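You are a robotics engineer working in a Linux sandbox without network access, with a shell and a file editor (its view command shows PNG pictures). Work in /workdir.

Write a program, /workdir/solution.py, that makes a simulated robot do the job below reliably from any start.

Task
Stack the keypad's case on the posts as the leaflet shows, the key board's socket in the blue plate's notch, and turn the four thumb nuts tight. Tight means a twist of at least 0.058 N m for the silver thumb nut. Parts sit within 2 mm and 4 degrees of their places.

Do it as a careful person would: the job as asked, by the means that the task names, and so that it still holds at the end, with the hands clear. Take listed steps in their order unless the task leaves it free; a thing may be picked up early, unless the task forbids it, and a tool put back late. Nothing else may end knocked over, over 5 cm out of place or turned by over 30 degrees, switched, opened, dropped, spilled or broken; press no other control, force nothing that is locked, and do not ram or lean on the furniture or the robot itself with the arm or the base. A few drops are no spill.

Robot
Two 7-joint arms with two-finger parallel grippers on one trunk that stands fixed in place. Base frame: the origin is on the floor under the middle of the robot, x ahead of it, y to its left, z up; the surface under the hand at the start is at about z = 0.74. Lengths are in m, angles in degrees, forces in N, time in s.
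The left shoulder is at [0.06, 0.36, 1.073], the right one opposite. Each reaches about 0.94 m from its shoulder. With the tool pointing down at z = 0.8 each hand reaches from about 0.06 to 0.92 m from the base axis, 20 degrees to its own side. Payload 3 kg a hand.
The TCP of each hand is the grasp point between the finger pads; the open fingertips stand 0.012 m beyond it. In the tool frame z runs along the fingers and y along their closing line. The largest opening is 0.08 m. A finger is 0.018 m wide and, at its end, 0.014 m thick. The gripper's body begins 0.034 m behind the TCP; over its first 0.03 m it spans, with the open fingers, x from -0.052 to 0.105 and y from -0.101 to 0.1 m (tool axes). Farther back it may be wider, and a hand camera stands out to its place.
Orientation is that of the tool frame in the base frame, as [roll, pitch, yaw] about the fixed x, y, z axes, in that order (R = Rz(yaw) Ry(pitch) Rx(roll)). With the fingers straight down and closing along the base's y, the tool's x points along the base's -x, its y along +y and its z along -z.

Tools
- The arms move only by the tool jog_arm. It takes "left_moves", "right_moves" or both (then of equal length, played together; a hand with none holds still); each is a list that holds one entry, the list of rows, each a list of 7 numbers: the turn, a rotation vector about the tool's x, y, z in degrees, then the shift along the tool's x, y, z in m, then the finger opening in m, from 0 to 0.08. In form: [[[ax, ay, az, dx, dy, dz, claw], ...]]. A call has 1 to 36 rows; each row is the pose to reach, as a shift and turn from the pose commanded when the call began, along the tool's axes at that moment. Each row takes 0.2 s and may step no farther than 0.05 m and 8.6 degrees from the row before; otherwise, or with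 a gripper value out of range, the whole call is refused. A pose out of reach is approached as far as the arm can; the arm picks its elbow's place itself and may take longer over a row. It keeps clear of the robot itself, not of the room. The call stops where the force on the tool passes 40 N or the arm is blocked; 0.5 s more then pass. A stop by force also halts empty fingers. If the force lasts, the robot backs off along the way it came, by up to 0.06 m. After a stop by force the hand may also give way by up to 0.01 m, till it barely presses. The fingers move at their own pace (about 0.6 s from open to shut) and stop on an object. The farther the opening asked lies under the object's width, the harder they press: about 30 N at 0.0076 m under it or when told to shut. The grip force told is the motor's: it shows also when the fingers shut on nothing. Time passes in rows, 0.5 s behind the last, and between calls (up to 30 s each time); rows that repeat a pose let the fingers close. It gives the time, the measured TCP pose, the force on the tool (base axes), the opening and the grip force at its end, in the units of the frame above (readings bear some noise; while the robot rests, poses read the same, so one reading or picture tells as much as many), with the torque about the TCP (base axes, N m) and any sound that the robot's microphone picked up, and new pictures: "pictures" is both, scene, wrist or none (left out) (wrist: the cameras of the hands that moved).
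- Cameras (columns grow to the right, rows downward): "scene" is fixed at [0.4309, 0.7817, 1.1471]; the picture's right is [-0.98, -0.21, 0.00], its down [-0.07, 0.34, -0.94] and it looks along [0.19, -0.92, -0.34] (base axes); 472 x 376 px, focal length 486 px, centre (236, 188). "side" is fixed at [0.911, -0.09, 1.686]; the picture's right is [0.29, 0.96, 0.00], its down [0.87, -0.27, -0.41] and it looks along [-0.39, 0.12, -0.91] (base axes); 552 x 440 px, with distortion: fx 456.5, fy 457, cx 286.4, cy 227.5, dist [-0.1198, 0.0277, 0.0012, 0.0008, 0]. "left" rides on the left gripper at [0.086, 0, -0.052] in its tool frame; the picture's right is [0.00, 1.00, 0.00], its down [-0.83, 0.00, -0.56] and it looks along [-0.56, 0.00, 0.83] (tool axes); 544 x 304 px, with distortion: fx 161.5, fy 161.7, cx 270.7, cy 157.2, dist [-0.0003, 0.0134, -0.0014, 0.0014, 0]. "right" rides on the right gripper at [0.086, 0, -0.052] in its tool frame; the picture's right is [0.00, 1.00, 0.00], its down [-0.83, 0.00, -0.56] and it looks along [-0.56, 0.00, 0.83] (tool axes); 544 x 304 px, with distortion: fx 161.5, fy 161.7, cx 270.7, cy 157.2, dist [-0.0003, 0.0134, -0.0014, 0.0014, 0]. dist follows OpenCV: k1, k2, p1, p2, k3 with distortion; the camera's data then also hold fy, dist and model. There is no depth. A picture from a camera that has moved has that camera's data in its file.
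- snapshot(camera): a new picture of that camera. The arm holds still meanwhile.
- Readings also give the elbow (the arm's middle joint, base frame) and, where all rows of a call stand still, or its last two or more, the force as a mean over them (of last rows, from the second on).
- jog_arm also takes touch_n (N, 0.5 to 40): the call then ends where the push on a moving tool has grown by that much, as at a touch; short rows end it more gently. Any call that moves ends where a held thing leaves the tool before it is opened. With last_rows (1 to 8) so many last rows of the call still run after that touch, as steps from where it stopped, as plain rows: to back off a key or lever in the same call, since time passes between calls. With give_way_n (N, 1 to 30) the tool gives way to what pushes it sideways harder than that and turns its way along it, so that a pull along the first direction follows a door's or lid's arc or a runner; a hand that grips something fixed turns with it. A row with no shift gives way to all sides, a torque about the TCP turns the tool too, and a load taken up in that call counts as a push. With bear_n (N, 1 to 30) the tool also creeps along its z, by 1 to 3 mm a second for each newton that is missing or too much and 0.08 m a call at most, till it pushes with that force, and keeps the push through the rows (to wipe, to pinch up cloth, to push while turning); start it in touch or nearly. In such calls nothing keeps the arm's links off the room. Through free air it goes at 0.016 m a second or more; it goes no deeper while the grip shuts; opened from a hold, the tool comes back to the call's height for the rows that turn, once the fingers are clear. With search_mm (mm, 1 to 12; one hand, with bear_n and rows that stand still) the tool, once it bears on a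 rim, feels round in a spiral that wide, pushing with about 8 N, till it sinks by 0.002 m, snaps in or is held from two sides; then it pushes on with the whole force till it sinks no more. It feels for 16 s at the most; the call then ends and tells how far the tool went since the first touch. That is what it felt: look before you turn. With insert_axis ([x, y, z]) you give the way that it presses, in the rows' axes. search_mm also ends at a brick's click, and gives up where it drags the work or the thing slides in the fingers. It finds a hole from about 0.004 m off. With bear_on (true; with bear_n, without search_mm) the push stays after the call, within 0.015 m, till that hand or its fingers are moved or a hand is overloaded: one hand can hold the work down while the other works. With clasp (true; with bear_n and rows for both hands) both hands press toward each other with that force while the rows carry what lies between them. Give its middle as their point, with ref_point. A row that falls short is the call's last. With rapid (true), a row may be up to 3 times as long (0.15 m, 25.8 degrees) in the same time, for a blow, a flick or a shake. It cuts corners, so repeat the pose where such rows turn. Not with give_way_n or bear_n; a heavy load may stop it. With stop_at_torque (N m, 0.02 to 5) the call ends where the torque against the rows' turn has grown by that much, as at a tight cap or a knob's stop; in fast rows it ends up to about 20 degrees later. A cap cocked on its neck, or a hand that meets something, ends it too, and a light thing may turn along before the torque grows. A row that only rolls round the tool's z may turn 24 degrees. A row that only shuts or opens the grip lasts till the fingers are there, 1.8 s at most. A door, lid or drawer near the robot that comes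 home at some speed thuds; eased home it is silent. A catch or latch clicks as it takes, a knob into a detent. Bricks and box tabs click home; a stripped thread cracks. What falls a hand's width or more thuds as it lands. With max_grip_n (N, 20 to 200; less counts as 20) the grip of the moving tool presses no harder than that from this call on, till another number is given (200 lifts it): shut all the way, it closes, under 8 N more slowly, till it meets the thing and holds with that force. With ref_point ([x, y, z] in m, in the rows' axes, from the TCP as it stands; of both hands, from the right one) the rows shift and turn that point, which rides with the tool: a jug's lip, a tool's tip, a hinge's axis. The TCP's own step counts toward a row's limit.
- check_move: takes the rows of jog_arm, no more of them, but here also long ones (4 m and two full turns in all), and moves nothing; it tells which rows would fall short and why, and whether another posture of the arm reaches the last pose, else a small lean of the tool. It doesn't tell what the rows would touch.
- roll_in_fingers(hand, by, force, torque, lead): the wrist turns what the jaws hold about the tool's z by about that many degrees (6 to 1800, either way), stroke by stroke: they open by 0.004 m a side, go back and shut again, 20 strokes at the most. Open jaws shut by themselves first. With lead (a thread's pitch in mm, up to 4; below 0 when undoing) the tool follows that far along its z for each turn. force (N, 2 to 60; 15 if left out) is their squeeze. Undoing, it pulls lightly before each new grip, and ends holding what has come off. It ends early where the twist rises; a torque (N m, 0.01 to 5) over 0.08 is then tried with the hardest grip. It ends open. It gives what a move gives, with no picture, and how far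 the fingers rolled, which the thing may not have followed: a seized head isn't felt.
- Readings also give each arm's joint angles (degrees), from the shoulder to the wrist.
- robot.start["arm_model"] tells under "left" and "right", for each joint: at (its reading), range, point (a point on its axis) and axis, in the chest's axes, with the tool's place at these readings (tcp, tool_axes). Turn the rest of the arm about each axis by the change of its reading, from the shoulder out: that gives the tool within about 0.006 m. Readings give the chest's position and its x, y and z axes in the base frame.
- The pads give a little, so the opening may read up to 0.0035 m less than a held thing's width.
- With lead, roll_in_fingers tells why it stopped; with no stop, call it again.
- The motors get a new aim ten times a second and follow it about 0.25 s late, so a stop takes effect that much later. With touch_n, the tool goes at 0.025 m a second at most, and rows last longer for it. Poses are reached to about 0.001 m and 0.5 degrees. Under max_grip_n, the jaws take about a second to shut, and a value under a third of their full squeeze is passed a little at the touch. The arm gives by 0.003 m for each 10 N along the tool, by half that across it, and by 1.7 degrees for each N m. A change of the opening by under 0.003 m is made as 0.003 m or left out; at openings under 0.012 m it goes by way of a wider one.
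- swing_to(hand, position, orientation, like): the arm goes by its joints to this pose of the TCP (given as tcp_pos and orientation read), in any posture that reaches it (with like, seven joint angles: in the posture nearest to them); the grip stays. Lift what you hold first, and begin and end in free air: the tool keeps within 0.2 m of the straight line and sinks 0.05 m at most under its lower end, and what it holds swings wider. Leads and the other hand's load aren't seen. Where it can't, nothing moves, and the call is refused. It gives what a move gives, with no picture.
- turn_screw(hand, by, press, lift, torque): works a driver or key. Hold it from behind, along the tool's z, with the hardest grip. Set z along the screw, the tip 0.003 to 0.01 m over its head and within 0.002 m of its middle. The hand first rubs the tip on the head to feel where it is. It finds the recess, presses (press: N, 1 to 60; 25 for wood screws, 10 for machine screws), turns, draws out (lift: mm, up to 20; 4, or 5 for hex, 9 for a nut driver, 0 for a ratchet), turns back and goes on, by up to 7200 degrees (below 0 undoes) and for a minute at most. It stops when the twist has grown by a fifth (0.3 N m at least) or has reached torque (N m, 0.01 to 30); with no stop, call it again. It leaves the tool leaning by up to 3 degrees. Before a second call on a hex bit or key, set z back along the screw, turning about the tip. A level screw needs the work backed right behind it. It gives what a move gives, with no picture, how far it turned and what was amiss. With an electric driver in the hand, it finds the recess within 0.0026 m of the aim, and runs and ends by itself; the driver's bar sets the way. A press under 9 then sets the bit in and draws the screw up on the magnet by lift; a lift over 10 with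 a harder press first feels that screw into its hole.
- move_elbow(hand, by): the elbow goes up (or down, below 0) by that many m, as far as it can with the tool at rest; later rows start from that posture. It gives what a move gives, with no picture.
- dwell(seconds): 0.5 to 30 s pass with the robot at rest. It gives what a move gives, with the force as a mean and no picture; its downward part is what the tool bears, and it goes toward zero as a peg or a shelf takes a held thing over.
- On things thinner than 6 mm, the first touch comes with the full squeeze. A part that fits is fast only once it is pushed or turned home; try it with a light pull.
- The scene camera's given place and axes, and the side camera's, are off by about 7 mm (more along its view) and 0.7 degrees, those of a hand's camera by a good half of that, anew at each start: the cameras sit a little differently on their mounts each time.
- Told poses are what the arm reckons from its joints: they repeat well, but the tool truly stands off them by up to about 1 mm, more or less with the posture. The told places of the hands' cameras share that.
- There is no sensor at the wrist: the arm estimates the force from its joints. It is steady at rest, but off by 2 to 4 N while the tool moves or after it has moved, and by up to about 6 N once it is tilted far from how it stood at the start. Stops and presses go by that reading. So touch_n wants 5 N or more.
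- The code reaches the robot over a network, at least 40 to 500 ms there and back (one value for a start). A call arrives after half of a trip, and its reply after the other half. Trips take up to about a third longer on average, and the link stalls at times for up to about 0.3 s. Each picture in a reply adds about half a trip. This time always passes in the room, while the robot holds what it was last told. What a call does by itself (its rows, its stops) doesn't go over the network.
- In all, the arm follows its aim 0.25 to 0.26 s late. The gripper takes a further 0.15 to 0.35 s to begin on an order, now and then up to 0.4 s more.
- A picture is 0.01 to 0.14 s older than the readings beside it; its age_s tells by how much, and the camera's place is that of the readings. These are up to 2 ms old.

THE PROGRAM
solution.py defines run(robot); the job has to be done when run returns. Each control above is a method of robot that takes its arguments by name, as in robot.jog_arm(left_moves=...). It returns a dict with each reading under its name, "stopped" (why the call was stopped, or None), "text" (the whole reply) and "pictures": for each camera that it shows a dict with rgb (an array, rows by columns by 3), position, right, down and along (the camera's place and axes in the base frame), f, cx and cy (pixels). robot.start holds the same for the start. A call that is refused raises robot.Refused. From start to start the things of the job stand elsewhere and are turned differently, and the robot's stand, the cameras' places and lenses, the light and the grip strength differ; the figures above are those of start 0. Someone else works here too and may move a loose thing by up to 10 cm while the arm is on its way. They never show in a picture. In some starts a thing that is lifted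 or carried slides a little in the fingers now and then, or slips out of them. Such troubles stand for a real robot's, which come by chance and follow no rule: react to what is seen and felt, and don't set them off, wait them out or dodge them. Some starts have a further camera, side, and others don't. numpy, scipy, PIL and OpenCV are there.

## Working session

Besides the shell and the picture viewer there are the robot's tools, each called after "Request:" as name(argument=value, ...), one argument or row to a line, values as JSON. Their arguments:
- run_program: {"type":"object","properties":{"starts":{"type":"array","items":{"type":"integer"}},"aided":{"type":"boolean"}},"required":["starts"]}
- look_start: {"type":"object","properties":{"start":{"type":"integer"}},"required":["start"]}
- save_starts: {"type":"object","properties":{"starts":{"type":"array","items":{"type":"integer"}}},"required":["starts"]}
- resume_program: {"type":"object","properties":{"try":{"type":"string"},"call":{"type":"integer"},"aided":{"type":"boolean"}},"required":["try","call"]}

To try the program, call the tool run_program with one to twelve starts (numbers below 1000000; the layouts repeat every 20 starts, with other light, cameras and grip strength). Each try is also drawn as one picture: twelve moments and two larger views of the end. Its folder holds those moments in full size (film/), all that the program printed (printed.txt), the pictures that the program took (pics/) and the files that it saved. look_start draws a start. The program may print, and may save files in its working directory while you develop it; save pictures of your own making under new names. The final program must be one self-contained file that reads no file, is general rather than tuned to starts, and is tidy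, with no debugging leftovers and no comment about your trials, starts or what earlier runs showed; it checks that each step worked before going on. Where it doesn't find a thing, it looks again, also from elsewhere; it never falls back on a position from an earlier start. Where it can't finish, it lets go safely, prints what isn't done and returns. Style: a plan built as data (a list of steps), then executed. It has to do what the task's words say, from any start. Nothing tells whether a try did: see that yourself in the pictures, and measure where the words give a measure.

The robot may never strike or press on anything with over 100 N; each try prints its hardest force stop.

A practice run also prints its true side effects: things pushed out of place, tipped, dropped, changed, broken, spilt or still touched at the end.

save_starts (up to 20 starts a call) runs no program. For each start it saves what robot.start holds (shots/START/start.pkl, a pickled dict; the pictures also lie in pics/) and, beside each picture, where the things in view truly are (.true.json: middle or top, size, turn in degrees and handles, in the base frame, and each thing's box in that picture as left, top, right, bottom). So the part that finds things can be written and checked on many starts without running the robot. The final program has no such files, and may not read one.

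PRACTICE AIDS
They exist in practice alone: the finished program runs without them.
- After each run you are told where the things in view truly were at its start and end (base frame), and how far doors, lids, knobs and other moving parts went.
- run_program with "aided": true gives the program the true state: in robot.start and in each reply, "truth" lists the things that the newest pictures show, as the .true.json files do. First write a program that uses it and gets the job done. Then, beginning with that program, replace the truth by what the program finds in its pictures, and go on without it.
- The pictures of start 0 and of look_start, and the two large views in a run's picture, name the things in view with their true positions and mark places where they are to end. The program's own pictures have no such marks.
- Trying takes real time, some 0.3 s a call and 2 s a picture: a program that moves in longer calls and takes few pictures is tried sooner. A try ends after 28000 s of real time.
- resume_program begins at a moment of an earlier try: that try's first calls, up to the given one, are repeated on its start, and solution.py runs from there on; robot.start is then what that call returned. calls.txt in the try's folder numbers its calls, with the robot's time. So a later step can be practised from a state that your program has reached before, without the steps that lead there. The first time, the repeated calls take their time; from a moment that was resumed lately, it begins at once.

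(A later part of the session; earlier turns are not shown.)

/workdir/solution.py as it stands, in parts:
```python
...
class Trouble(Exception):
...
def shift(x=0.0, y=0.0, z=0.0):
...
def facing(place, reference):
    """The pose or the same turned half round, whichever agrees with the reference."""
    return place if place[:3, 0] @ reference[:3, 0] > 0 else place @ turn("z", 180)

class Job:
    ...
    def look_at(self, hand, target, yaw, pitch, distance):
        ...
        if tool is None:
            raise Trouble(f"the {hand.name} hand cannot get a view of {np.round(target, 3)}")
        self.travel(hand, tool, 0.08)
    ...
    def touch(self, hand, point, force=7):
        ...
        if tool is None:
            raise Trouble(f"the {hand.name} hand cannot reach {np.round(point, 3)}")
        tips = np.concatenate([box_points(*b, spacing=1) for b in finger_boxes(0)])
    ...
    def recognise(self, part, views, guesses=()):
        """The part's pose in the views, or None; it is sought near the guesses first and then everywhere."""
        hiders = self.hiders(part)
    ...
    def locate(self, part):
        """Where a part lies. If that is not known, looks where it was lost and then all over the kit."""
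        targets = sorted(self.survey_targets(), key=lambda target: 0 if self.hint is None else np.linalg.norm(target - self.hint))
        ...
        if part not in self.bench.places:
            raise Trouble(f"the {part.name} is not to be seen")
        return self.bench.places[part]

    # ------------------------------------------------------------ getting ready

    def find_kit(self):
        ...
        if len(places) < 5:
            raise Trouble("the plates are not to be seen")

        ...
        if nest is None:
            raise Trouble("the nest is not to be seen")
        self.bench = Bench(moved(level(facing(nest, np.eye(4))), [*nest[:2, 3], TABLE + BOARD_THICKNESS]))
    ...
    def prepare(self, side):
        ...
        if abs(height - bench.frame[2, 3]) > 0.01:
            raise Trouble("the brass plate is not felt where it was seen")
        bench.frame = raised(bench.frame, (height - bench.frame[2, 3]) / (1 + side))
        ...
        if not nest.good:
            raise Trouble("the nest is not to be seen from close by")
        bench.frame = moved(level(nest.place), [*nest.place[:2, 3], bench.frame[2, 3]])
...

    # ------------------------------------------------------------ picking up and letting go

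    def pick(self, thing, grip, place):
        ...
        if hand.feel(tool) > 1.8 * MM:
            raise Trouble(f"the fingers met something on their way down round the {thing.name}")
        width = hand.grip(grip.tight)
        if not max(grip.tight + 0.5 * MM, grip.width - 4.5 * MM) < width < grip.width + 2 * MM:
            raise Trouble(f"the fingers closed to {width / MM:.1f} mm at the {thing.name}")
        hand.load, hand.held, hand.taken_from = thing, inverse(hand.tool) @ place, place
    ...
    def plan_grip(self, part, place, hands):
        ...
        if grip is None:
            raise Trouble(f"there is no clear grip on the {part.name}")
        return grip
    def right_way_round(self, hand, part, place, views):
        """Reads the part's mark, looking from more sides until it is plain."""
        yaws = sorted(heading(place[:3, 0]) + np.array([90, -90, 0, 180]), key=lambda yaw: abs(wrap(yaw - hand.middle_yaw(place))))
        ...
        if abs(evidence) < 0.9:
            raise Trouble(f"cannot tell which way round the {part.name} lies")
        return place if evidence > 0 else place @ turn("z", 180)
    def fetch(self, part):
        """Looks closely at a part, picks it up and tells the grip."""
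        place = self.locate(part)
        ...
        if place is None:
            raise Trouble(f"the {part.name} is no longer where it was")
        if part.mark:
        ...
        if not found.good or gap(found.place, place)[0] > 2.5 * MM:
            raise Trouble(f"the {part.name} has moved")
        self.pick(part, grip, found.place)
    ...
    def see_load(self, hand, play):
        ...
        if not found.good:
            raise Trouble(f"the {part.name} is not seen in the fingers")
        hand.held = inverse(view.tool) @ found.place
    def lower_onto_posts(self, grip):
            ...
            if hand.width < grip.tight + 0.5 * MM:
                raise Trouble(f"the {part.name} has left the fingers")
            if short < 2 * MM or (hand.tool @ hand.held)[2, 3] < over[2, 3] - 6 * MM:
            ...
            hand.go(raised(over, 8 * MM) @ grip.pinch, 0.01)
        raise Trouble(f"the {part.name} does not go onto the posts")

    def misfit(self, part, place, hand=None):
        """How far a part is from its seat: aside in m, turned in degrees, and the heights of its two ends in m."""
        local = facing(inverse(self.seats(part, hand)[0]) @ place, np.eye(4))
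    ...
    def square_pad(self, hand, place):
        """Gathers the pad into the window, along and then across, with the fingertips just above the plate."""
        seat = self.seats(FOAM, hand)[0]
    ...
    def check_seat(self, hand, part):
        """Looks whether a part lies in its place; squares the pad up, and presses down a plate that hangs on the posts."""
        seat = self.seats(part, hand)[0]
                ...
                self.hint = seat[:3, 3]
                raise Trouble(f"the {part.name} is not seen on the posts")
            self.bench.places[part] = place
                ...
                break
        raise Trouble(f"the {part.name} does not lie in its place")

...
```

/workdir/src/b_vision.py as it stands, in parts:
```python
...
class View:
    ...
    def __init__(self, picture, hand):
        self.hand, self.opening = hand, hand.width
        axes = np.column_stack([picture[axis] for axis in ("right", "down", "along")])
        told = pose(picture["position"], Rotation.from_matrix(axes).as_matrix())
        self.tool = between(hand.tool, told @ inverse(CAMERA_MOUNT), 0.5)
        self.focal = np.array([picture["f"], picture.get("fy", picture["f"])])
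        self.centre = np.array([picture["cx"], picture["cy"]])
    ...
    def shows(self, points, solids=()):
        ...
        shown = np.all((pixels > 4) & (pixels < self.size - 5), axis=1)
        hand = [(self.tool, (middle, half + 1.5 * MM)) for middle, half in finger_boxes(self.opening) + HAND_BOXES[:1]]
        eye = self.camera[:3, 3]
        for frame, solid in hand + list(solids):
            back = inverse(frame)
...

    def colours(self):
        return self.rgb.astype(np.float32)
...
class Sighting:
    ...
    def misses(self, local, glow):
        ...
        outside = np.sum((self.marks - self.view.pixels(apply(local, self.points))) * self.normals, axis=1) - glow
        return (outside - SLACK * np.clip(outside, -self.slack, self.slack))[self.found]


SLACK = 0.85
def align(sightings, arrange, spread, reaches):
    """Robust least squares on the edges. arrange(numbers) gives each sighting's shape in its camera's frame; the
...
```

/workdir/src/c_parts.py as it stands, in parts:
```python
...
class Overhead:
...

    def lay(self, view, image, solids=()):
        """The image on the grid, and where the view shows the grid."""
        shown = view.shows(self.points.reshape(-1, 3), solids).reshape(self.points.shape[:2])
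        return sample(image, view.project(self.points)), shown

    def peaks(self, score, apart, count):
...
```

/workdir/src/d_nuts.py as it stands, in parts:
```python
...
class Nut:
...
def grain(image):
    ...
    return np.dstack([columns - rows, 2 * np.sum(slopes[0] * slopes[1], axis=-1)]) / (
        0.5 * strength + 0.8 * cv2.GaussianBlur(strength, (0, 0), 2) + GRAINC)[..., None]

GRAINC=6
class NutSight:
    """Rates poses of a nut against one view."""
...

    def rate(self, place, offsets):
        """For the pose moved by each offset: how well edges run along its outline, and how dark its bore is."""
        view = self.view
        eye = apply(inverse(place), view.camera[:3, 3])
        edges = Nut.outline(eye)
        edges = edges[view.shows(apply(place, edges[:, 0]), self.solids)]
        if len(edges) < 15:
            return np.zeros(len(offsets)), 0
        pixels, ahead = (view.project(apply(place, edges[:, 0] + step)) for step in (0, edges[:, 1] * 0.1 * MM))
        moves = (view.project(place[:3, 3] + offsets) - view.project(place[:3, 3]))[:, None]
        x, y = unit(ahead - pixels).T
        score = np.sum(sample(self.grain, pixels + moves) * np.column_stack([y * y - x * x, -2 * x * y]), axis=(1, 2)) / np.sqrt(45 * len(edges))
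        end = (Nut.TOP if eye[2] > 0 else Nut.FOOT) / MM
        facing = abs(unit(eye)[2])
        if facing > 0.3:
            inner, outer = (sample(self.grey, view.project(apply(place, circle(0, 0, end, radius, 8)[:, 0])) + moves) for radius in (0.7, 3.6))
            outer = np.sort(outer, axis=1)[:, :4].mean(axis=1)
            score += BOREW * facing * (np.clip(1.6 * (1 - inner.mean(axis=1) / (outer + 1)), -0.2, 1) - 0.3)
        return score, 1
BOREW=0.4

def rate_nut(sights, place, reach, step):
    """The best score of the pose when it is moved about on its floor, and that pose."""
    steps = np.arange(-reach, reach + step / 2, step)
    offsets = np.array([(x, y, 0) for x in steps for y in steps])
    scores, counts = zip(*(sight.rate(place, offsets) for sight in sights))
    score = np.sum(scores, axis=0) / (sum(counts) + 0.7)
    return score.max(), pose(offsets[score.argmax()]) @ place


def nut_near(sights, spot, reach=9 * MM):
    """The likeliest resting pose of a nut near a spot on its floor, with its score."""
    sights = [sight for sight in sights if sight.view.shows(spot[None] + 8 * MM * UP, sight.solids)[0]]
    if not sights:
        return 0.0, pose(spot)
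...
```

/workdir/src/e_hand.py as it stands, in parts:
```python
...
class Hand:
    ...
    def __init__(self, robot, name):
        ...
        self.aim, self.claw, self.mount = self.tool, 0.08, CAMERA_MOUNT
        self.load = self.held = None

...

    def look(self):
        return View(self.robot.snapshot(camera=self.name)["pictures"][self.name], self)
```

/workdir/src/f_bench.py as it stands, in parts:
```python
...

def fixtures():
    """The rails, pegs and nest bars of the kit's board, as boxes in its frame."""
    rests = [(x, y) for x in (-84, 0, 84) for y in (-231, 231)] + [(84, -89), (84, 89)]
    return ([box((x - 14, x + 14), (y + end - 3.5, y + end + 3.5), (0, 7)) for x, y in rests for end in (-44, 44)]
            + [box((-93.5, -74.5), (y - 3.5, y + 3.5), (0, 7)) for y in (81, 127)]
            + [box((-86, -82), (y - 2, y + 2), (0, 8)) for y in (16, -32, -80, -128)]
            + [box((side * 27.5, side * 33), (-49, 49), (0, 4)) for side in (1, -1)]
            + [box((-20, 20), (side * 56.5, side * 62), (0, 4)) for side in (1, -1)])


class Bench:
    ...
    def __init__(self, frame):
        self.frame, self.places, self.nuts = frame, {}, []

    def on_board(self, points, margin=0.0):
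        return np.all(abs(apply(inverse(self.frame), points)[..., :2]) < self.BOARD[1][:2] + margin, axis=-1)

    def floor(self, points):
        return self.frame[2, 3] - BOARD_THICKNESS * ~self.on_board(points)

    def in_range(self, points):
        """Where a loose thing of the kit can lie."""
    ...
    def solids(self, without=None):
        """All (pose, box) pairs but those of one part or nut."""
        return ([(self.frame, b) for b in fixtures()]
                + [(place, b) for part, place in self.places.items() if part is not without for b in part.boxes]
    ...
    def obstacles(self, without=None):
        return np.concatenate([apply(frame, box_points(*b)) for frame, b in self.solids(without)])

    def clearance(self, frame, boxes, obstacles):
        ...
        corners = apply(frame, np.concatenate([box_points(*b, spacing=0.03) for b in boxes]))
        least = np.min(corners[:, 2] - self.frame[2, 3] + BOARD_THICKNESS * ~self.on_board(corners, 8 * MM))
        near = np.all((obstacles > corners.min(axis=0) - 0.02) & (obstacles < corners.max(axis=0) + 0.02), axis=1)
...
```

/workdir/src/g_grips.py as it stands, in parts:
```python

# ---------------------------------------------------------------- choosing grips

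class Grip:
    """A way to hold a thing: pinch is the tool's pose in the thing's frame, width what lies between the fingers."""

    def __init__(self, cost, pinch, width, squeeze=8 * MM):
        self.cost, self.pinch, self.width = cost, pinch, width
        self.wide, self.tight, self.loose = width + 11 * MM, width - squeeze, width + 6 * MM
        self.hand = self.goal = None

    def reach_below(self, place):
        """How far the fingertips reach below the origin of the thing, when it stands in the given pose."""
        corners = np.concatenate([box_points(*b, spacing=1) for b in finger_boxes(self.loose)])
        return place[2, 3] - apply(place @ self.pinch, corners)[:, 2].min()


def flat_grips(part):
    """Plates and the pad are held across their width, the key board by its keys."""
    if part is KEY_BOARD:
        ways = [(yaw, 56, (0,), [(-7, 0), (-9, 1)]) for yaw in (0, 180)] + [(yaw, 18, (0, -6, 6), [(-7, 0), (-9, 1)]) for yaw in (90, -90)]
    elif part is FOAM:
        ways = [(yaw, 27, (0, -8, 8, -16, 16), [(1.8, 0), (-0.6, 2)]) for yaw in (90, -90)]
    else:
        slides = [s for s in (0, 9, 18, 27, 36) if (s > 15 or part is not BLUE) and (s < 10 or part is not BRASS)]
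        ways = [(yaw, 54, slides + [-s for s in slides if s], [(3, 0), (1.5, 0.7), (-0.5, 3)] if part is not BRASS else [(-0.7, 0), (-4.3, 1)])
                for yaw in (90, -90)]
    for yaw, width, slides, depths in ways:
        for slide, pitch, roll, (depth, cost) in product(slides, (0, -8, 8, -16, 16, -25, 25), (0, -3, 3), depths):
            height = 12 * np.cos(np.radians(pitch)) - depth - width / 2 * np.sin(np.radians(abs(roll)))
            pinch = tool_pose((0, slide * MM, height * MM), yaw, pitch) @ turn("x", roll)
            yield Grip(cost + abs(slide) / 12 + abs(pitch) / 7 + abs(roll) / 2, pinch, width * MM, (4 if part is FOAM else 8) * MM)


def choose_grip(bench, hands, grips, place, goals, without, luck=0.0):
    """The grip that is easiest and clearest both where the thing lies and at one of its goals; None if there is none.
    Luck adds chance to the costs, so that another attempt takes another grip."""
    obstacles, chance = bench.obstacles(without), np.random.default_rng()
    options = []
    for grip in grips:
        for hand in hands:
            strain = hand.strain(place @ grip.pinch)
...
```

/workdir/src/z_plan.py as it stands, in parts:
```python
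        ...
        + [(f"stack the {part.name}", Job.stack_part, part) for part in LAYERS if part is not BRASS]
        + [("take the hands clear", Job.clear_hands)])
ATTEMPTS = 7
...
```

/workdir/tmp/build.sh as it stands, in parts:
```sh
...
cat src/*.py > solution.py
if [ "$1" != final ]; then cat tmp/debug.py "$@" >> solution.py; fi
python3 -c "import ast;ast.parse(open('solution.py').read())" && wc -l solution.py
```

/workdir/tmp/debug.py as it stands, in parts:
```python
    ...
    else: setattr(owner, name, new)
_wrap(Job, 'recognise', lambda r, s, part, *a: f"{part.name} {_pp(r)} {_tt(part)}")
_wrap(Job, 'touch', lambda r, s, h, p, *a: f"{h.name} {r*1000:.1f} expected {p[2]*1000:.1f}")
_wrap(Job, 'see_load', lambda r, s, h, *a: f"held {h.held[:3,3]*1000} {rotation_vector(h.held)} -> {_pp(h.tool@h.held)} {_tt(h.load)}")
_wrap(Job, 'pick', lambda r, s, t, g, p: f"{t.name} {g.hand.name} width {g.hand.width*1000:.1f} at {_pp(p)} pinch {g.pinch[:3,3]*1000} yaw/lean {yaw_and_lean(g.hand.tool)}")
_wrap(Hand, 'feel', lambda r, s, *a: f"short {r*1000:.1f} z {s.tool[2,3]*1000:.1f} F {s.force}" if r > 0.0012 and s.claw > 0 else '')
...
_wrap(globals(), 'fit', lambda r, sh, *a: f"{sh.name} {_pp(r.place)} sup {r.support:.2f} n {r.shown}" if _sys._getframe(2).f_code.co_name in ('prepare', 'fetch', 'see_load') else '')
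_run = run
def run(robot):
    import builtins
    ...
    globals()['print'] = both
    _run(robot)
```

```bash
cd /workdir/tmp && cat > evalspots.py <<'E'
from evalnut import *
def test(tag,vs,T):
    b=true_bench(T); N=uniq(vs); solids=b.solids()
    t0=time.time(); spots=[]
    for floor,on in((0,True),(-.01,False)):
        g=Overhead(apply(b.frame,(-.04,0,floor+.010)),(.26,.42),.001)
        spots+=[(s,p-.010*UP) for s,p in round_spots(vs,g,lambda p:b.in_range(p)&(b.on_board(p,.003 if on else -.003)==on),solids,20)]
    spots=sorted(spots,key=lambda e:-e[0])[:14]; t1=time.time()
    sights=[NutSight(v,solids) for v in vs]; res=[]
    for s,p in spots:
        sc,P=nut_near(sights,p,.005); n=min(N,key=lambda n:np.linalg.norm(n['centre']-P[:3,3])); d=np.linalg.norm(n['centre']-P[:3,3])
        res.append(f"{s:.2f}/{sc:.2f}"+(f"*t{n['tilt']}>{angle(P[:3,2],UP):.0f}" if d<.008 else ''))
    print(tag,len(N),f'{t1-t0:.0f}s {time.time()-t1:.0f}s',' '.join(res),flush=True)
for run in ('015_start23','015_start30','015_start26','015_start39'):
    vs=[runview(f'../runs/{run}/v{n:03d}.pkl') for n in range(17,25)]
    test(run,vs,[t for v in vs for t in v.truth])
for s in (21,23,25,29,30,37,38):
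    d=f'../runs/010_start{s}'; hands=calibrated(d)
    vs=[loadview(f,hands) for f in sorted(glob.glob(d+'/mid*.pkl')+glob.glob(d+'/stack*.pkl'))]
    test(s,vs,[t for v in vs for t in v.truth])
E
time python3 evalspots.py
```

```text
015_start23 4 48s 3s 0.44/0.75*t0>0 0.42/0.76*t0>0 0.41/0.74*t0>0 0.32/0.00 0.25/0.32 0.24/0.00 0.24/0.00 0.23/0.00 0.23/0.00 0.23/0.00 0.23/0.00 0.22/0.00 0.22/0.00 0.22/0.00
015_start30 4 48s 4s 0.43/0.76*t0>0 0.39/0.73*t0>0 0.29/0.54*t0>0 0.28/0.00 0.28/0.64*t180>180 0.23/0.00 0.22/0.00 0.22/0.00 0.22/0.00 0.22/0.00 0.22/0.00 0.22/0.00 0.22/0.00 0.21/0.00
015_start26 4 50s 4s 0.47/0.77*t0>0 0.47/0.72*t0>0 0.43/0.70*t0>0 0.42/0.73*t0>0 0.33/0.00 0.28/0.00 0.26/0.00 0.25/0.00 0.24/0.00 0.24/0.00 0.23/0.00 0.23/0.00 0.23/0.00 0.22/0.00
015_start39 4 47s 4s 0.34/0.65*t0>0 0.33/0.65*t0>0 0.33/0.70*t0>0 0.32/0.62*t0>0 0.23/0.00 0.23/0.22 0.22/0.00 0.21/0.00 0.21/0.00 0.21/0.00 0.21/0.00 0.21/0.00 0.21/0.00 0.20/0.00
21 4 35s 3s 0.44/0.71*t0>0 0.40/0.63*t0>0 0.39/0.72*t0>0 0.23/0.00 0.21/0.00 0.21/0.00 0.20/0.00 0.20/0.00 0.20/0.00 0.20/0.00 0.19/0.00 0.19/0.00 0.19/0.00 0.18/0.00
23 4 37s 5s 0.43/0.78*t0>0 0.43/0.72*t0>0 0.42/0.79*t0>0 0.22/0.00 0.21/0.34 0.21/0.00 0.20/0.00 0.20/0.26 0.20/0.00 0.19/0.00 0.19/0.00 0.19/0.00 0.19/0.00 0.19/0.00
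25 4 31s 3s 0.45/0.72*t0>0 0.40/0.69*t0>0 0.34/0.66*t0>0 0.30/0.56*t180>180 0.23/0.00 0.23/0.00 0.21/0.00 0.21/0.00 0.20/0.00 0.20/0.00 0.20/0.00 0.20/0.00 0.19/0.00 0.18/0.00
29 4 28s 3s 0.37/0.75*t0>0 0.36/0.69*t0>0 0.33/0.66*t180>180 0.33/0.68*t0>0 0.22/0.00 0.22/0.00 0.21/0.00 0.20/0.00 0.20/0.00 0.20/0.00 0.19/0.00 0.19/0.00 0.19/0.00 0.18/0.00
30 4 28s 3s 0.33/0.79*t0>0 0.31/0.68*t0>0 0.30/0.61*t180>180 0.29/0.50*t0>0 0.22/0.00 0.22/0.00 0.20/0.00 0.19/0.00 0.19/0.00 0.19/0.00 0.19/0.00 0.19/0.00 0.18/0.00 0.18/0.00
37 4 28s 3s 0.35/0.64*t0>0 0.33/0.59*t0>0 0.30/0.57*t0>0 0.30/0.58*t180>180 0.23/0.00 0.23/0.00 0.22/0.00 0.21/0.00 0.20/0.00 0.20/0.00 0.20/0.00 0.19/0.00 0.19/0.00 0.19/0.00
38 4 29s 4s 0.45/0.76*t0>0 0.41/0.60*t0>0 0.39/0.77*t0>0 0.23/0.00 0.21/0.00 0.21/0.50*t0>0 0.21/0.00 0.20/0.00 0.19/0.00 0.19/0.00 0.19/0.00 0.19/0.00 0.18/0.33 0.18/0.00
real	7m28.796s
user	13m48.054s
sys	0m13.144s
```

```bash
cd /workdir && python3 - <<'E'
def sub(f,a,b,n=1):
    s=open(f).read(); assert s.count(a)>=1,(f,a); open(f,'w').write(s.replace(a,b,n))
sub('src/b_vision.py','''    def colours(self):''','''    def uncovered(self, solids):
        """An image that is 1 where neither the hand nor any of the (pose, box) pairs is seen, and 0 elsewhere."""
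        image = np.ones(self.rgb.shape[:2], np.float32)
        image[[0, -1]] = image[:, [0, -1]] = 0
        for frame, (middle, half) in self.own_solids + list(solids):
            local = apply(inverse(self.camera) @ frame, box_points(middle, half + 0.7 * MM, spacing=0.02))
            local = local[local[:, 2] > 0.3 * np.linalg.norm(local, axis=1)]
            if len(local):
                cv2.fillConvexPoly(image, cv2.convexHull(np.round(self.pixels(local)).astype(np.int32)), 0)
        return image

    def colours(self):''')
sub('src/b_vision.py','''        hand = [(self.tool, (middle, half + 1.5 * MM)) for middle, half in finger_boxes(self.opening) + HAND_BOXES[:1]]
        eye = self.camera[:3, 3]
        for frame, solid in hand + list(solids):''','''        eye = self.camera[:3, 3]
        for frame, solid in self.own_solids + list(solids):''')
sub('src/b_vision.py','''        self.hand, self.opening = hand, hand.width
''','''        self.hand = hand
''')
sub('src/b_vision.py','''        self.focal =''','''        self.own_solids = [(self.tool, (middle, half + 1.5 * MM)) for middle, half in finger_boxes(hand.width) + HAND_BOXES[:1]]
        self.focal =''')
sub('src/c_parts.py','''    def lay(self, view, image, solids=()):
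        """The image on the grid, and where the view shows the grid."""
        shown = view.shows(self.points.reshape(-1, 3), solids).reshape(self.points.shape[:2])
        return sample(image, view.project(self.points)), shown
''','''    def lay(self, view, image, solids=()):
        """The image on the grid, and where the view shows the grid clear of the hand and the solids."""
        pixels = view.project(self.points)
        return sample(image, pixels), sample(view.uncovered(solids), pixels) > 0.99
''')
sub('tmp/evalspots.py','[:14]','[:20]')
sub('tmp/evalspots.py',"""if d<.008 else ''))""","""if d<.008 else f'@{np.round((P-b.frame)[:2,3]*1000)}' if sc>.27 else ''))
        if d>.008 and sc<.27: res[-1]='.'""")
E
cd tmp && export OMP_NUM_THREADS=1 OPENBLAS_NUM_THREADS=1 && time python3 evalspots.py
```

```text
015_start23 4 2s 19s 0.44/0.75*t0>0 0.42/0.76*t0>0 0.41/0.74*t0>0 . 0.11/0.28@[129. 102.] 0.11/0.46@[-110. -153.] 0.11/0.28@[127.  84.] . 0.11/0.19*t90>90 . 0.11/0.28@[126.  32.] 0.11/0.29@[126.  61.] . . 0.11/0.27@[151.  16.] . . 0.10/0.42@[-111.  151.] 0.10/0.44@[-111.   18.] 0.10/0.36@[167. 156.]
015_start30 4 2s 16s 0.39/0.73*t0>0 0.31/0.76*t0>0 0.29/0.54*t0>0 0.28/0.64*t180>180 . 0.10/0.47@[-111.  -75.] . 0.10/0.44@[-111.  -94.] . 0.10/0.51@[-111.   -3.] 0.10/0.46@[-111. -130.] 0.10/0.47@[-111. -148.] 0.10/0.46@[-111.  151.] 0.09/0.28@[ 103. -153.] 0.09/0.49@[-111.  -32.] 0.09/0.47@[-111.   42.] 0.09/0.49@[-111.  -41.] . . .
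015_start26 4 2s 14s 0.46/0.72*t0>0 0.45/0.77*t0>0 0.43/0.73*t0>0 0.42/0.70*t0>0 . . . 0.10/0.47@[-110.  -13.] 0.10/0.44@[-111.  -96.] 0.10/0.42@[-110. -138.] 0.10/0.44@[-111.  -71.] 0.10/0.44@[-110.  -45.] . 0.10/0.46@[-111.  151.] 0.10/0.43@[-110.   51.] 0.10/0.47@[-111.    2.] 0.09/0.41@[-111. -120.] 0.09/0.45@[-110.   41.] . .
015_start39 4 2s 13s 0.35/0.65*t0>0 0.33/0.65*t0>0 0.32/0.70*t0>0 0.32/0.62*t0>0 . . . 0.10/0.32@[-110. -159.] 0.10/0.31@[ 182. -139.] . 0.10/0.42@[-112.   51.] 0.10/0.38@[-111.  -92.] 0.09/0.42@[-111.  -66.] 0.09/0.36@[-112.  134.] 0.09/0.32@[-112.  -52.] 0.09/0.36@[-111. -116.] . 0.08/0.43@[-112.   15.] . 0.08/0.42@[-112.   -0.]
21 4 1s 15s 0.41/0.71*t0>0 0.40/0.63*t0>0 0.39/0.72*t0>0 0.14/0.23*t51>90 . 0.13/0.34@[ 179. -131.] . . . 0.11/0.27@[162.  83.] . . . . . . . . . .
23 4 1s 16s 0.43/0.72*t0>0 0.42/0.79*t0>0 0.42/0.78*t0>0 . . 0.14/0.28@[128.  -2.] . 0.14/0.34*t90>90 . . . . . . 0.12/0.29@[128. 103.] . 0.11/0.32@[151.   6.] . . .
25 4 1s 16s 0.43/0.72*t0>0 0.39/0.70*t0>0 0.34/0.66*t0>0 0.30/0.56*t180>180 . . . . . . . . . 0.09/0.31@[-240. -240.] . . . . . .
29 4 1s 16s 0.37/0.75*t0>0 0.36/0.69*t0>0 0.33/0.66*t180>180 0.33/0.68*t0>0 . . . . . . . . . . . . . . . .
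30 4 1s 15s 0.30/0.79*t0>0 0.30/0.68*t0>0 0.30/0.61*t180>180 0.28/0.50*t0>0 . . . . . 0.09/0.32@[-242. -238.] . . . . . . . . . .
37 4 1s 16s 0.36/0.64*t0>0 0.34/0.59*t0>0 0.30/0.57*t0>0 0.30/0.58*t180>180 . . . . . 0.10/0.32@[-242. -242.] . . . . . . . . 0.09/0.31@[ 195. -140.] .
38 4 1s 14s 0.44/0.76*t0>0 0.41/0.60*t0>0 0.39/0.77*t0>0 0.21/0.50*t0>0 . . . . . . . . . . 0.09/0.31@[-242. -238.] . . . . .
real	3m5.664s
user	3m4.026s
sys	0m1.787s
```

```bash
cd /workdir && grep -l "twist at the wrist" runs/*/printed.txt runs/*/log.txt 2>/dev/null | head; grep -h -i "twist\|rolled" runs/00[6-9]*/printed.txt runs/01[0-2]*/printed.txt 2>/dev/null | cut -c1-700 | sed -n '1,3p;$p'; grep -h "roll_in" runs/0*/calls.txt | head -5 | cut -c1-300
```

```text
runs/007_start13/printed.txt
runs/008_start13/printed.txt
runs/009_start13/printed.txt
rolled right [ 637.8 -100.6  798. ] [179.7, -0.1, 69.2] f [-0.3 -0.4  1.2] w 0.0252 0.1
271.5 {'by': 1800, 'torque': 0.07, 'lead': 0.7} None | fingers rolled: 1100.0 | strokes: 7 [-0.18, -0.01, -0.16] 119.0
rolled right [637.6 -99.8 798.4] [179.4, 0.6, 78.3] f [ 1.4 -0.2  0.2] w 0.0249 0.1
523.5 0.45 fingers rolled: 82.0 | strokes: 4 | stopped: it turns too hard, or the strokes slip, at about 0.29 N m 49.2
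148 271.5 s roll_in_fingers
150 337.8 s roll_in_fingers
152 384.9 s roll_in_fingers
170 471.8 s roll_in_fingers
172 545.3 s roll_in_fingers
```

```bash
cd /workdir && cut -c1-260 runs/007_start13/printed.txt | head -30; cut -c1-220 runs/008_start13/printed.txt | head -20; grep -n "roll_in" -B2 -A6 runs/008_start13/solution.py | tail -30
```

```text
grip right [ 626.1 -161.1  766.9] [-179.9, 0.1, -90.0] f [-0.3  0.   1.5] w 0.0151 32.2
over right [638.2 -98.8 806.2] [179.9, 0.0, -90.0] f [ 1.  -1.3 -0.4] w 0.0151 31.5
STOP stopped in row 6 (right hand): the force on the tool changed by as much as 
touch right [638.6 -98.1 799.2] [179.8, -0.1, -90.0] f [2.2 0.3 0.3] w 0.0151 31.3
bottom at 0.7823 stopped in row 6 (right hand): the force on the tool changed by as much as was asked; the commanded pose now lies on the row's line, as far along as the tool got
rolled right [ 637.8 -100.6  798. ] [179.7, -0.1, 69.2] f [-0.3 -0.4  1.2] w 0.0252 0.1
271.5 {'by': 1800, 'torque': 0.07, 'lead': 0.7} None | fingers rolled: 1100.0 | strokes: 7 [-0.18, -0.01, -0.16] 119.0
[([0.638, -0.1, 0.787], -125.0, 0, [0.78, 0.793])]
rolled right [637.6 -99.8 798.4] [179.4, 0.6, 78.3] f [ 1.4 -0.2  0.2] w 0.0249 0.1
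337.8 {'by': 1800, 'torque': 0.07, 'lead': 0.7} None | fingers rolled: 890.0 | strokes: 6 [-0.08, 0.13, -0.12] 113.9
[([0.638, -0.1, 0.785], 64.0, 0, [0.779, 0.792])]
rolled right [637.8 -99.8 798.3] [-179.6, 0.1, -117.3] f [ 1.6 -1.6  0. ] w 0.0249 0.1
384.9 {'by': 1800, 'torque': 0.07, 'lead': 0.7} the twist at the wrist rose to the torque asked for | fingers rolled: 186.0 | strokes: 6 | stopped: the twist at the wrist rose to the torque asked for [0.06, 0.09, -0.18] -31.9
[([0.638, -0.1, 0.785], -132.0, 0, [0.778, 0.791])]
grip right [ 565.8 -129.7  766.8] [179.9, -0.3, -89.8] f [ 2.6 -0.2  1.4] w 0.0154 29.5
over right [598.2 -99.3 806.1] [-179.9, 0.3, -89.9] f [-1.4  0.1  1.3] w 0.0154 29.0
STOP stopped in row 6 (right hand): the force on the tool changed by as much as 
touch right [597.8 -98.8 798.9] [-180.0, 0.3, -89.9] f [ 1.4 -1.3  0.6] w 0.0154 29.4
bottom at 0.7821 stopped in row 6 (right hand): the force on the tool changed by as much as was asked; the commanded pose now lies on the row's line, as far along as the tool got
rolled right [ 598.2 -100.4  797.4] [-179.8, 0.5, 69.6] f [-0.7 -0.3 -1.3] w 0.0255 0.0
471.8 {'by': 1800, 'torque': 0.075, 'lead': 0.7, 'force': 20} None | fingers rolled: 1100.0 | strokes: 7 [-0.17, -0.11, -0.07] 118.6
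[([0.598, -0.099, 0.787], 65.0, 0, [0.78, 0.793])]
rolled right [ 596.1 -115.5  800.2] [-179.6, 1.4, 64.9] f [0.5 0.6 0.3] w 0.0009 0.1
545.3 {'by': 1800, 'torque': 0.075, 'lead': 0.7, 'force': 20} the grip shut on nothing | fingers rolled: 540.0 | strokes: 4 | stopped: the grip shut on nothing [-0.21, 0.14, -0.16] 116.5
[([0.598, -0.098, 0.786], -41.0, 0, [0.779, 0.792])]
grip right [519.6  -5.8 766.7] [-180.0, 0.1, -89.9] f [-0.7  0.9  1.2] w 0.0151 29.2
over right [598.1  -1.1 805.6] [-180.0, 0.1, -89.9] f [-0.1 -0.4  1.4] w 0.0151 29.0
STOP stopped in row 5 (right hand): the force on the tool changed by as much as 
touch right [598.1  -1.4 801.8] [-180.0, 0.1, -89.9] f [-0.4 -0.5  0.6] w 0.0151 29.1
bottom at 0.7850999999999999 stopped in row 5 (right hand): the force on the tool changed by as much as was asked; the commanded pose now lies on the row's line, as far along as the tool got
STOP stopped in row 7 (right hand): the force on the tool changed by as much as 
key right [617.8 -49.6 797.9] [-179.9, 0.0, -90.0] f [-0.3  0.9  0.8] w 0.0 31.8
stopped in row 7 (right hand): the force on the tool changed by as much as was asked; the commanded pose now lies on the row's line, as far along as the tool got
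STOP stopped in row 3 (right hand): the force on the tool changed by as much as 
board right [678.2 -90.4 768.7] [179.7, -0.1, -90.0] f [ 1.   0.8 -0.5] w 0.0 31.6
stopped in row 3 (right hand): the force on the tool changed by as much as was asked; the commanded pose now lies on the row's line, as far along as the tool got
grip right [ 625.2 -160.5  770.5] [-179.8, 0.1, -90.0] f [ 1.3 -1.2 -0.3] w 0.0151 28.7
STOP stopped in row 6 (right hand): the force on the tool changed by as much as 
touch right [638.  -99.  802.8] [-180.0, 0.1, -90.1] f [0.6 0.5 2.3] w 0.0151 28.8
bottom at 0.7823
rolled right [ 637.4 -100.2  802.2] [-180.0, 0.4, 69.3] f [1.5 0.7 0.1] w 0.0249 0.1
280.1 {'by': 1800, 'torque': 0.075, 'lead': 0.7} fingers rolled: 1100.0 | strokes: 7 [-0.27, 0.11, -0.17] 118.3
[([0.637, -0.1, 0.787], -131.0, 0, [0.78, 0.793]), ([0.618, -0.05, 0.767], -90.0, 0, [0.75, 0.785])]
rolled right [ 638.  -100.8  801.1] [-179.7, 0.6, 78.6] f [2.4 0.4 0.4] w 0.0249 0.0
347.5 {'by': 1800, 'torque': 0.075, 'lead': 0.7} fingers rolled: 890.0 | strokes: 6 [-0.08, 0.23, 0.0] 113.4
[([0.638, -0.1, 0.785], 62.0, 0, [0.779, 0.792]), ([0.618, -0.051, 0.767], -90.0, 0, [0.75, 0.785])]
rolled right [638.8 -99.8 801. ] [-179.8, -0.8, -129.5] f [ 1.1  0.1 -0.6] w 0.0249 0.1
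402.7 {'by': 1800, 'torque': 0.075, 'lead': 0.7} fingers rolled: 183.0 | strokes: 7 | stopped: the twist at the wrist rose to the torque asked for [-0.15, 0.14, -0.16] -31.0
[([0.638, -0.1, 0.785], -142.0, 0, [0.778, 0.791]), ([0.618, -0.051, 0.767], -90.0, 0, [0.75, 0.785])]
grip right [ 565.6 -129.   770.9] [-179.9, -0.1, -90.0] f [ 1.4 -1.1 -0.2] w 0.0151 28.6
77-          for k in range(4):
78-            kw=[dict(by=1800,torque=0.075,lead=0.7),0,dict(by=1800,torque=0.12,lead=0.7,force=8)][i]
79:            o=a.call('roll_in_fingers',hand='right',**kw); a.say('rolled'); print(o['clock'],kw,extra(o),o['right_torque'],a.q[6]); print(nutat(P))
80-            if o['stopped']: break
81-        else:
82-          z=a.p[2]; P0=a.p.copy()
83-          for k in range(16):
84-            a.go(w=0.026,hold=2); Z=max(0.7995,z-k*0.00035); P0[2]=Z
85-            a.play([(P0,Rz(150)@DOWN)]*0+[(a.cp,join(split(a.cR,60)[0]+(150-split(a.cR,60)[0])*j/9,np.zeros(3))) for j in range(1,10)])
```

```bash
cd /workdir && python3 - <<'E'
def sub(f,a,b,n=1):
    s=open(f).read(); assert s.count(a)>=1,(f,a); open(f,'w').write(s.replace(a,b,n))
s=open('src/d_nuts.py').read()
a=s.index('    def rate(self'); b=s.index('def nut_near')
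s=s[:a]+'''    def rate(self, place, offsets):
        """For the pose moved by each offset: how well edges run along its outline, in its weakest direction too, and
        how dark its bore is. None if too little of it shows."""
        view = self.view
        eye = apply(inverse(place), view.camera[:3, 3])
        edges = Nut.outline(eye)
        edges = edges[view.shows(apply(place, edges[:, 0]), self.solids)]
        if len(edges) < 15:
            return None
        pixels, ahead = (view.project(apply(place, edges[:, 0] + step)) for step in (0, edges[:, 1] * 0.1 * MM))
        moves = (view.project(place[:3, 3] + offsets) - view.project(place[:3, 3]))[:, None]
        x, y = unit(ahead - pixels).T
        agreement = np.sum(sample(self.grain, pixels + moves) * np.column_stack([y * y - x * x, -2 * x * y]), axis=2)
        weights = np.column_stack([x, y, (x + y) * 0.71, (x - y) * 0.71]) ** 6
        by_direction = agreement @ weights / (weights.sum(axis=0) + 1)
        score = (by_direction.mean(axis=1) + by_direction.min(axis=1)) / 2 * np.sqrt(len(edges) / 45)
        end, facing = Nut.TOP if eye[2] > 0 else Nut.FOOT, abs(unit(eye)[2])
        if facing > 0.3:
            inner, outer = (sample(self.grey, view.project(apply(place, circle(0, 0, end / MM, radius, 12)[:, 0])) + moves) for radius in (0.7, 3.6))
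            contrast = 1 - inner.mean(axis=1) / (np.sort(outer, axis=1)[:, :2].mean(axis=1) + 1)
            score += 0.4 * facing * (np.clip(1.8 * contrast, -0.2, 1) - 0.25)
        return score


def rate_nut(sights, place, reach, step):
    """The best score of the pose when it is moved about on its floor, and that pose."""
    steps = np.arange(-reach, reach + step / 2, step)
    offsets = np.array([(x, y, 0) for x in steps for y in steps])
    scores = [score for sight in sights if (score := sight.rate(place, offsets)) is not None]
    score = sum(scores, np.zeros(len(offsets))) / (len(scores) + 0.7)
    return score.max(), pose(offsets[score.argmax()]) @ place


'''+s[b:]
s=s.replace("+ GRAINC)[..., None]\n\nGRAINC=6\n","+ 6)[..., None]\n\n\n")
open('src/d_nuts.py','w').write(s)
E
cd tmp && export OMP_NUM_THREADS=1 OPENBLAS_NUM_THREADS=1 && (python3 evalspots.py > spots.txt & python3 evalnut.py | tr '|' '\n' | grep -v "t0->0 0.[5-9]"; wait; cat spots.txt)
```

```text
 t51->51 0.40 [0.32 0.34 0.14 0.36] e[0.58 0.36]
 t90->90 0.28 [0.11 0.17 0.26 0.1 ] e[1.2 0.5]
 t180->180 0.48 [0.28 0.18 0.15 0.39] e[-0.5  0. ] 
 t180->180 0.55 [0.36 0.3  0.13 0.5 ] e[-0.75  0.25] 
 t180->180 0.52 [0.33 0.28 0.16 0.51] e[-1.   0.5] 
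 t0->0 0.34 [0.35 0.29 0.27 0.22] e[-0.5  1. ]
 t0->0 0.48 [0.46 0.39 0.15 0.31] e[ 1.   -0.25] 
 t180->180 0.50 [0.36 0.28 0.18 0.46] e[-0.5   0.25]
015_start23 4 2s 17s 0.44/0.71*t0>0 0.42/0.73*t0>0 0.41/0.70*t0>0 . . . . . 0.11/0.12*t90>90 . . . . . . . . . . .
015_start30 4 2s 16s 0.39/0.66*t0>0 0.31/0.71*t0>0 0.29/0.41*t0>0 0.28/0.60*t180>180 . . . . . . . . . . . . . . . .
015_start26 4 2s 13s 0.46/0.66*t0>0 0.45/0.71*t0>0 0.43/0.67*t0>0 0.42/0.64*t0>0 . . . . . . . . . . . . . . . .
015_start39 4 2s 13s 0.35/0.55*t0>0 0.33/0.62*t0>0 0.32/0.65*t0>0 0.32/0.57*t0>0 0.23/0.19*t0>0 . . . . . . . . . . . . . . .
21 4 1s 15s 0.41/0.66*t0>0 0.40/0.54*t0>0 0.39/0.65*t0>0 0.14/0.15*t51>90 . . . . . . . . . . . . . . . .
23 4 1s 16s 0.43/0.65*t0>0 0.42/0.74*t0>0 0.42/0.74*t0>0 . . . . 0.14/0.27*t90>90 . . . . . . . . . . . .
25 4 1s 16s 0.43/0.67*t0>0 0.39/0.64*t0>0 0.34/0.61*t0>0 0.30/0.50*t180>180 . . . . . . . . . . . . . . . .
29 4 1s 15s 0.37/0.69*t0>0 0.36/0.64*t0>0 0.33/0.63*t180>180 0.33/0.60*t0>0 0.16/0.14*t0>0 . . . . . . . . . . . . . . .
30 4 1s 14s 0.30/0.73*t0>0 0.30/0.62*t0>0 0.30/0.58*t180>180 0.28/0.37*t0>0 . . . . . . . . . . . . . . . .
37 4 1s 14s 0.36/0.57*t0>0 0.34/0.51*t0>0 0.30/0.45*t0>0 0.30/0.54*t180>180 . . . . . . . . . . . . . . . .
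38 4 1s 13s 0.44/0.71*t0>0 0.41/0.53*t0>0 0.39/0.69*t0>0 0.21/0.41*t0>0 . . . . . . . . . . . . . . . .
```

```bash
cd /workdir && python3 - <<'E'
def sub(f,a,b,n=1):
    s=open(f).read(); assert s.count(a)>=1,(f,a); open(f,'w').write(s.replace(a,b,n))
sub('src/b_vision.py','SLACK = 0.85\n','')
sub('src/b_vision.py','SLACK * np','0.85 * np')
f='src/f_bench.py'
sub(f,'''def fixtures():
    """The rails, pegs and nest bars of the kit's board, as boxes in its frame."""
    rests = [(x, y) for x in (-84, 0, 84) for y in (-231, 231)] + [(84, -89), (84, 89)]
    return ([box((x - 14, x + 14), (y + end - 3.5, y + end + 3.5), (0, 7)) for x, y in rests for end in (-44, 44)]
            + [box((-93.5, -74.5), (y - 3.5, y + 3.5), (0, 7)) for y in (81, 127)]
            + [box((-86, -82), (y - 2, y + 2), (0, 8)) for y in (16, -32, -80, -128)]
            + [box((side * 27.5, side * 33), (-49, 49), (0, 4)) for side in (1, -1)]
            + [box((-20, 20), (side * 56.5, side * 62), (0, 4)) for side in (1, -1)])
''','''# The rails, pegs and nest bars that are built onto the kit's board, in mm from its middle.
PLATE_RESTS = [(x, y) for x in (-84, 0, 84) for y in (-231, 231)] + [(84, -89), (84, 89)]
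PAD_REST = (-84, 104)
FIXTURES = ([box((x - 14, x + 14), (y + end - 3.5, y + end + 3.5), (0, 7)) for x, y in PLATE_RESTS for end in (-44, 44)]
            + [box((-93.5, -74.5), (PAD_REST[1] + end - 3.5, PAD_REST[1] + end + 3.5), (0, 7)) for end in (-23, 23)]
            + [box((-86, -82), (y - 2, y + 2), (0, 8)) for y in (16, -32, -80, -128)]
            + [box((side * 27.5, side * 33), (-49, 49), (0, 4)) for side in (1, -1)]
            + [box((-20, 20), (side * 56.5, side * 62), (0, 4)) for side in (1, -1)])
''')
sub(f,'''        self.frame, self.places, self.nuts = frame, {}, []
''','''        self.frame, self.places, self.nuts = frame, {}, []

    def forget_nut(self, point):
        self.nuts = [nut for nut in self.nuts if np.linalg.norm((nut[:3, 3] - point)[:2]) > 13 * MM]
''')
sub(f,'''    def floor(self, points):
        return self.frame[2, 3] - BOARD_THICKNESS * ~self.on_board(points)

''','')
sub(f,"for b in fixtures()]","for b in FIXTURES]")
sub(f,'''        return np.concatenate([apply(frame, box_points(*b)) for frame, b in self.solids(without)])
''','''        rim = apply(self.frame, polygon(rectangle(230, 580), 0, spacing=4)[:, 0])
        return np.concatenate([rim] + [apply(frame, box_points(*b)) for frame, b in self.solids(without)])

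    def rests(self, part):
        """The poses on the board's rails in which the part could be laid down clear of everything else."""
        rests = [self.frame @ shift(x * MM, y * MM, RAIL_TOP) for x, y in ([PAD_REST] if part is FOAM else PLATE_RESTS)]
        obstacles = self.obstacles(part)
        return [rest for rest in rests if self.clearance(raised(rest, 2 * MM), part.boxes, obstacles) > 1 * MM]

    def bare_spots(self, nut):
        """The three points of open board nearest to a nut, on which it can be set down."""
        spots, obstacles = apply(self.frame, np.array(list(product((-45, 42), (-231, -140, 140, 231), [0]))) * MM), self.obstacles(nut)
        spots = [spot for spot in spots if np.linalg.norm(obstacles - spot, axis=1).min() > 25 * MM]
        return sorted(spots, key=lambda spot: np.linalg.norm(spot - nut[:3, 3]))[:3]
''')
sub(f,"~self.on_board(corners, 8 * MM))","~self.on_board(corners, 1 * MM))")
open('src/g_grips.py','w').write('''

# ---------------------------------------------------------------- choosing grips

class Grip:
    """A way to hold a thing: pinch is the tool's pose in the thing's frame, width what lies between the fingers.
    Once it is chosen, it also names the hand and the goal: the pose in which the thing is to be let go."""

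    def __init__(self, cost, pinch, width, squeeze=8 * MM):
        self.cost, self.pinch, self.width = cost, pinch, width
        self.wide, self.tight, self.loose = width + 11 * MM, width - squeeze, width + 6 * MM
        self.hand = self.goal = None

    def reach_below(self, place):
        """How far the fingertips reach below the origin of the thing, when it stands in the given pose."""
        tips = np.array(list(product((-9 * MM, 9 * MM), (-self.loose / 2 - 14 * MM, self.loose / 2 + 14 * MM), [12 * MM])))
        return place[2, 3] - apply(place @ self.pinch, tips)[:, 2].min()

    def above(self, seat, part):
        """The pose in which a part is let go over its seat: the fingertips stay above the layers under and round it."""
        return raised(seat, max(self.reach_below(seat), 0) + (3.9 if part is FOAM else 0.8) * MM)


def flat_grips(part):
    """Plates and the pad are held across their width, the key board by its keys."""
    if part is KEY_BOARD:
        depths = [(-7, 0), (-9, 1), (-12, 3)]
        ways = [(yaw, 56, (0,), depths) for yaw in (0, 180)] + [(yaw, 18, (0, -6, 6), depths) for yaw in (90, -90)]
    elif part is FOAM:
        ways = [(yaw, 27, (0, -8, 8, -16, 16), [(1.8, 0), (-0.6, 3)]) for yaw in (90, -90)]
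    else:
        slides = [s for s in (0, 9, 18, 27, 36) if (s > 15 or part is not BLUE) and (s < 10 or part is not BRASS)]
        depths = [(-0.7, 0), (-4.3, 1)] if part is BRASS else [(3, 0), (1.5, 0.7), (-0.5, 3)]
        ways = [(yaw, 54, slides + [-s for s in slides if s], depths) for yaw in (90, -90)]
    for yaw, width, slides, depths in ways:
        for slide, pitch, roll, (depth, cost) in product(slides, range(-40, 41, 8), (0, -3, 3), depths):
            height = 12 * np.cos(np.radians(pitch)) - depth - width / 2 * np.sin(np.radians(abs(roll)))
            pinch = tool_pose((0, slide * MM, height * MM), yaw, pitch) @ turn("x", roll)
            yield Grip(cost + abs(slide) / 12 + abs(pitch) / 7 + abs(roll) / 2, pinch, width * MM, (4 if part is FOAM else 8) * MM)


def nut_grips(place, pitches, pitch_cost):
    """A nut is held across its head with the very tips, so that they stay clear of what it rests on."""
    axis = place[:3, 2]
    yaws = range(0, 360, 20) if abs(axis[2]) > 0.9 else heading(axis) + np.array([0, 180])
    flank = np.linspace(-Nut.TOP, Nut.TOP, 18)[:, None] * UP
    for yaw, pitch, aside, beyond in product(yaws, pitches, (0, -3, 3), (0.5, -1.5)):
        pinch = inverse(place) @ tool_pose(place[:3, 3], yaw, pitch) @ shift(aside * MM, 0, -(12 + beyond) * MM)
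        held = apply(inverse(pinch), flank)
        share = np.mean((held[:, 2] < 12 * MM) & (abs(held[:, 0]) < 8 * MM))
        if share > 0.36:
            yield Grip(pitch_cost * abs(pitch) + abs(aside) / 3 + 3 * abs(share - 0.5), pinch, 2 * Nut.RADIUS)


def righting_goals(grip, hand, spots, tilt_now):
    """Poses for setting a nut down nearer to upright: from its head onto its side, from there onto its collar."""
    options = []
    for pitch in range(-32, 49, 8):
        place = tool_pose((0, 0, 0), 0, pitch) @ inverse(grip.pinch)
        tilt = angle(place[:3, 2], UP)
        height = Nut.resting(tilt, 0)[2, 3]
        drop = max(0.3 * MM, grip.reach_below(place) + 1 * MM - height)
        cost = tilt / 5 if tilt < 20 else 6 + abs(tilt - 90) / 8 if 75 < tilt < 112 else 14 if abs(tilt - tilt_now) < 6 else np.inf
        options.append((cost + drop / MM + abs(pitch) / 50, moved(place, (height + drop) * UP)))
    return [(cost + rank / 2, pose(spot) @ turn("z", yaw * hand.side) @ place)
            for cost, place in sorted(options, key=lambda option: option[0])[:2] if cost < np.inf
            for rank, spot in enumerate(spots) for yaw in (-90, -45)]


def choose_grip(bench, hands, grips, place, goals, without, luck=0.0):
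    """The grip that is easiest and clearest both where the thing lies and at one of its goals; None if there is none.
    goals(grip, hand) lists costs and poses. Luck adds chance to the costs, so that another attempt takes another grip."""
    obstacles, chance = bench.obstacles(without), np.random.default_rng()

    def tightness(tool, openings, heights):
        room = min(bench.clearance(raised(tool, height), finger_boxes(opening) + HAND_BOXES, obstacles)
                   for opening in openings for height in heights)
        overlap = max(0.0, -bench.leaflet_gap(tool))
        return np.inf if room < 0.2 * MM or overlap > 25 * MM else (1.5 * max(0.0, 2.5 * MM - room) + 0.45 * overlap) / MM

    options = [(grip.cost + hand.strain(place @ grip.pinch) + luck * chance.random(), grip, hand) for grip in grips for hand in hands]
    best, least = None, np.inf
    for cost, grip, hand in sorted(options, key=lambda option: option[0]):
        if cost >= least:
            break
        ends = sorted(((more + hand.strain(goal @ grip.pinch), goal) for more, goal in goals(grip, hand)), key=lambda end: end[0])
        if ends and cost + ends[0][0] < least:
            cost += tightness(place @ grip.pinch, (grip.wide, grip.width + 2 * MM), (0, 8 * MM))
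        for more, goal in ends[:6]:
            if cost + more < least and (total := cost + more + tightness(goal @ grip.pinch, (grip.loose,), (0,))) < least:
                best, least = grip, total
                grip.hand, grip.goal = hand, goal
    return best
''')
s=open('src/h_job.py').read()
i=s.index('    # ------------------------------------------------------------ getting ready')
j=s.index('    # ------------------------------------------------------------ picking up')
ready=s[i:j]
open('tmp/h_old.py','w').write(s)
E
cat > src/h_job.py <<'E'


# ---------------------------------------------------------------- moving about, looking, picking up and letting go

TABLE = 0.74
LAYERS = {BRASS: 0.0, PURPLE: 6.0, FOAM: 6.0, BLUE: 9.1, KEY_BOARD: 12.2, TEAL: 13.9, GREEN: 17.0, YELLOW: 20.1, ORANGE: 23.2, RED: 26.3}
CASE_TOP = LAYERS[RED] * MM + RED.thickness


def level(place):
    return pose(place[:3, 3]) @ turn("z", heading(place[:3, 0]))


def facing(place, reference):
    """The pose or the same turned half round, whichever agrees with the reference."""
    return place if place[:3, 0] @ reference[:3, 0] > 0 else place @ turn("z", 180)


def at_height(place, height):
    return moved(place, [*place[:2, 3], height])


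class Worker:
    """Both hands, and what is known of the kit."""

    def __init__(self, robot):
        self.robot = robot
        self.hands = [Hand(robot, "left"), Hand(robot, "right")]
        self.bench = None
        self.stack = {}         # for each hand, the pose of the brass plate as that hand measures it
        self.hint = None        # where a thing was last seen or lost
        self.attempt = 0

    @property
    def luck(self):
        return min(4.0, 1.5 * max(0, self.attempt - 1))

    def nearest_hand(self, point):
        return min(self.hands, key=lambda hand: np.linalg.norm(point - hand.shoulder))

    def rise(self, hand):
        clear = self.bench.lifted_clear(hand, hand.aim, self.bench.obstacles())
        if gap(clear, hand.aim)[0] > 0:
            hand.go(clear, 0.02)

    def park(self, hand):
        if gap(hand.aim, hand.rest)[0] > 0.01:
            self.rise(hand)
            hand.follow(self.bench.route(hand, hand.rest))

    def travel(self, hand, goal, claw=None):
        for other in self.hands:
            if other is not hand:
                self.park(other)
        self.rise(hand)
        hand.claw = hand.claw if claw is None else claw
        hand.follow(self.bench.route(hand, goal))

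    def look_at(self, hand, target, yaw, pitch, distance):
        tool = self.bench.viewpoint(hand, target, yaw, pitch, distance)
        if tool is None:
            raise Trouble(f"the {hand.name} hand cannot get a view of {np.round(target, 3)}")
        self.travel(hand, tool, 0.08)
        return hand.look()

    def touch(self, hand, point, force=7, yaw=-90, opening=0.0):
        """Feels with the fingertips for a surface expected at a point; tells its height."""
        tool = self.bench.viewpoint(hand, point, yaw * hand.side, 0, 0.045)
        if tool is None:
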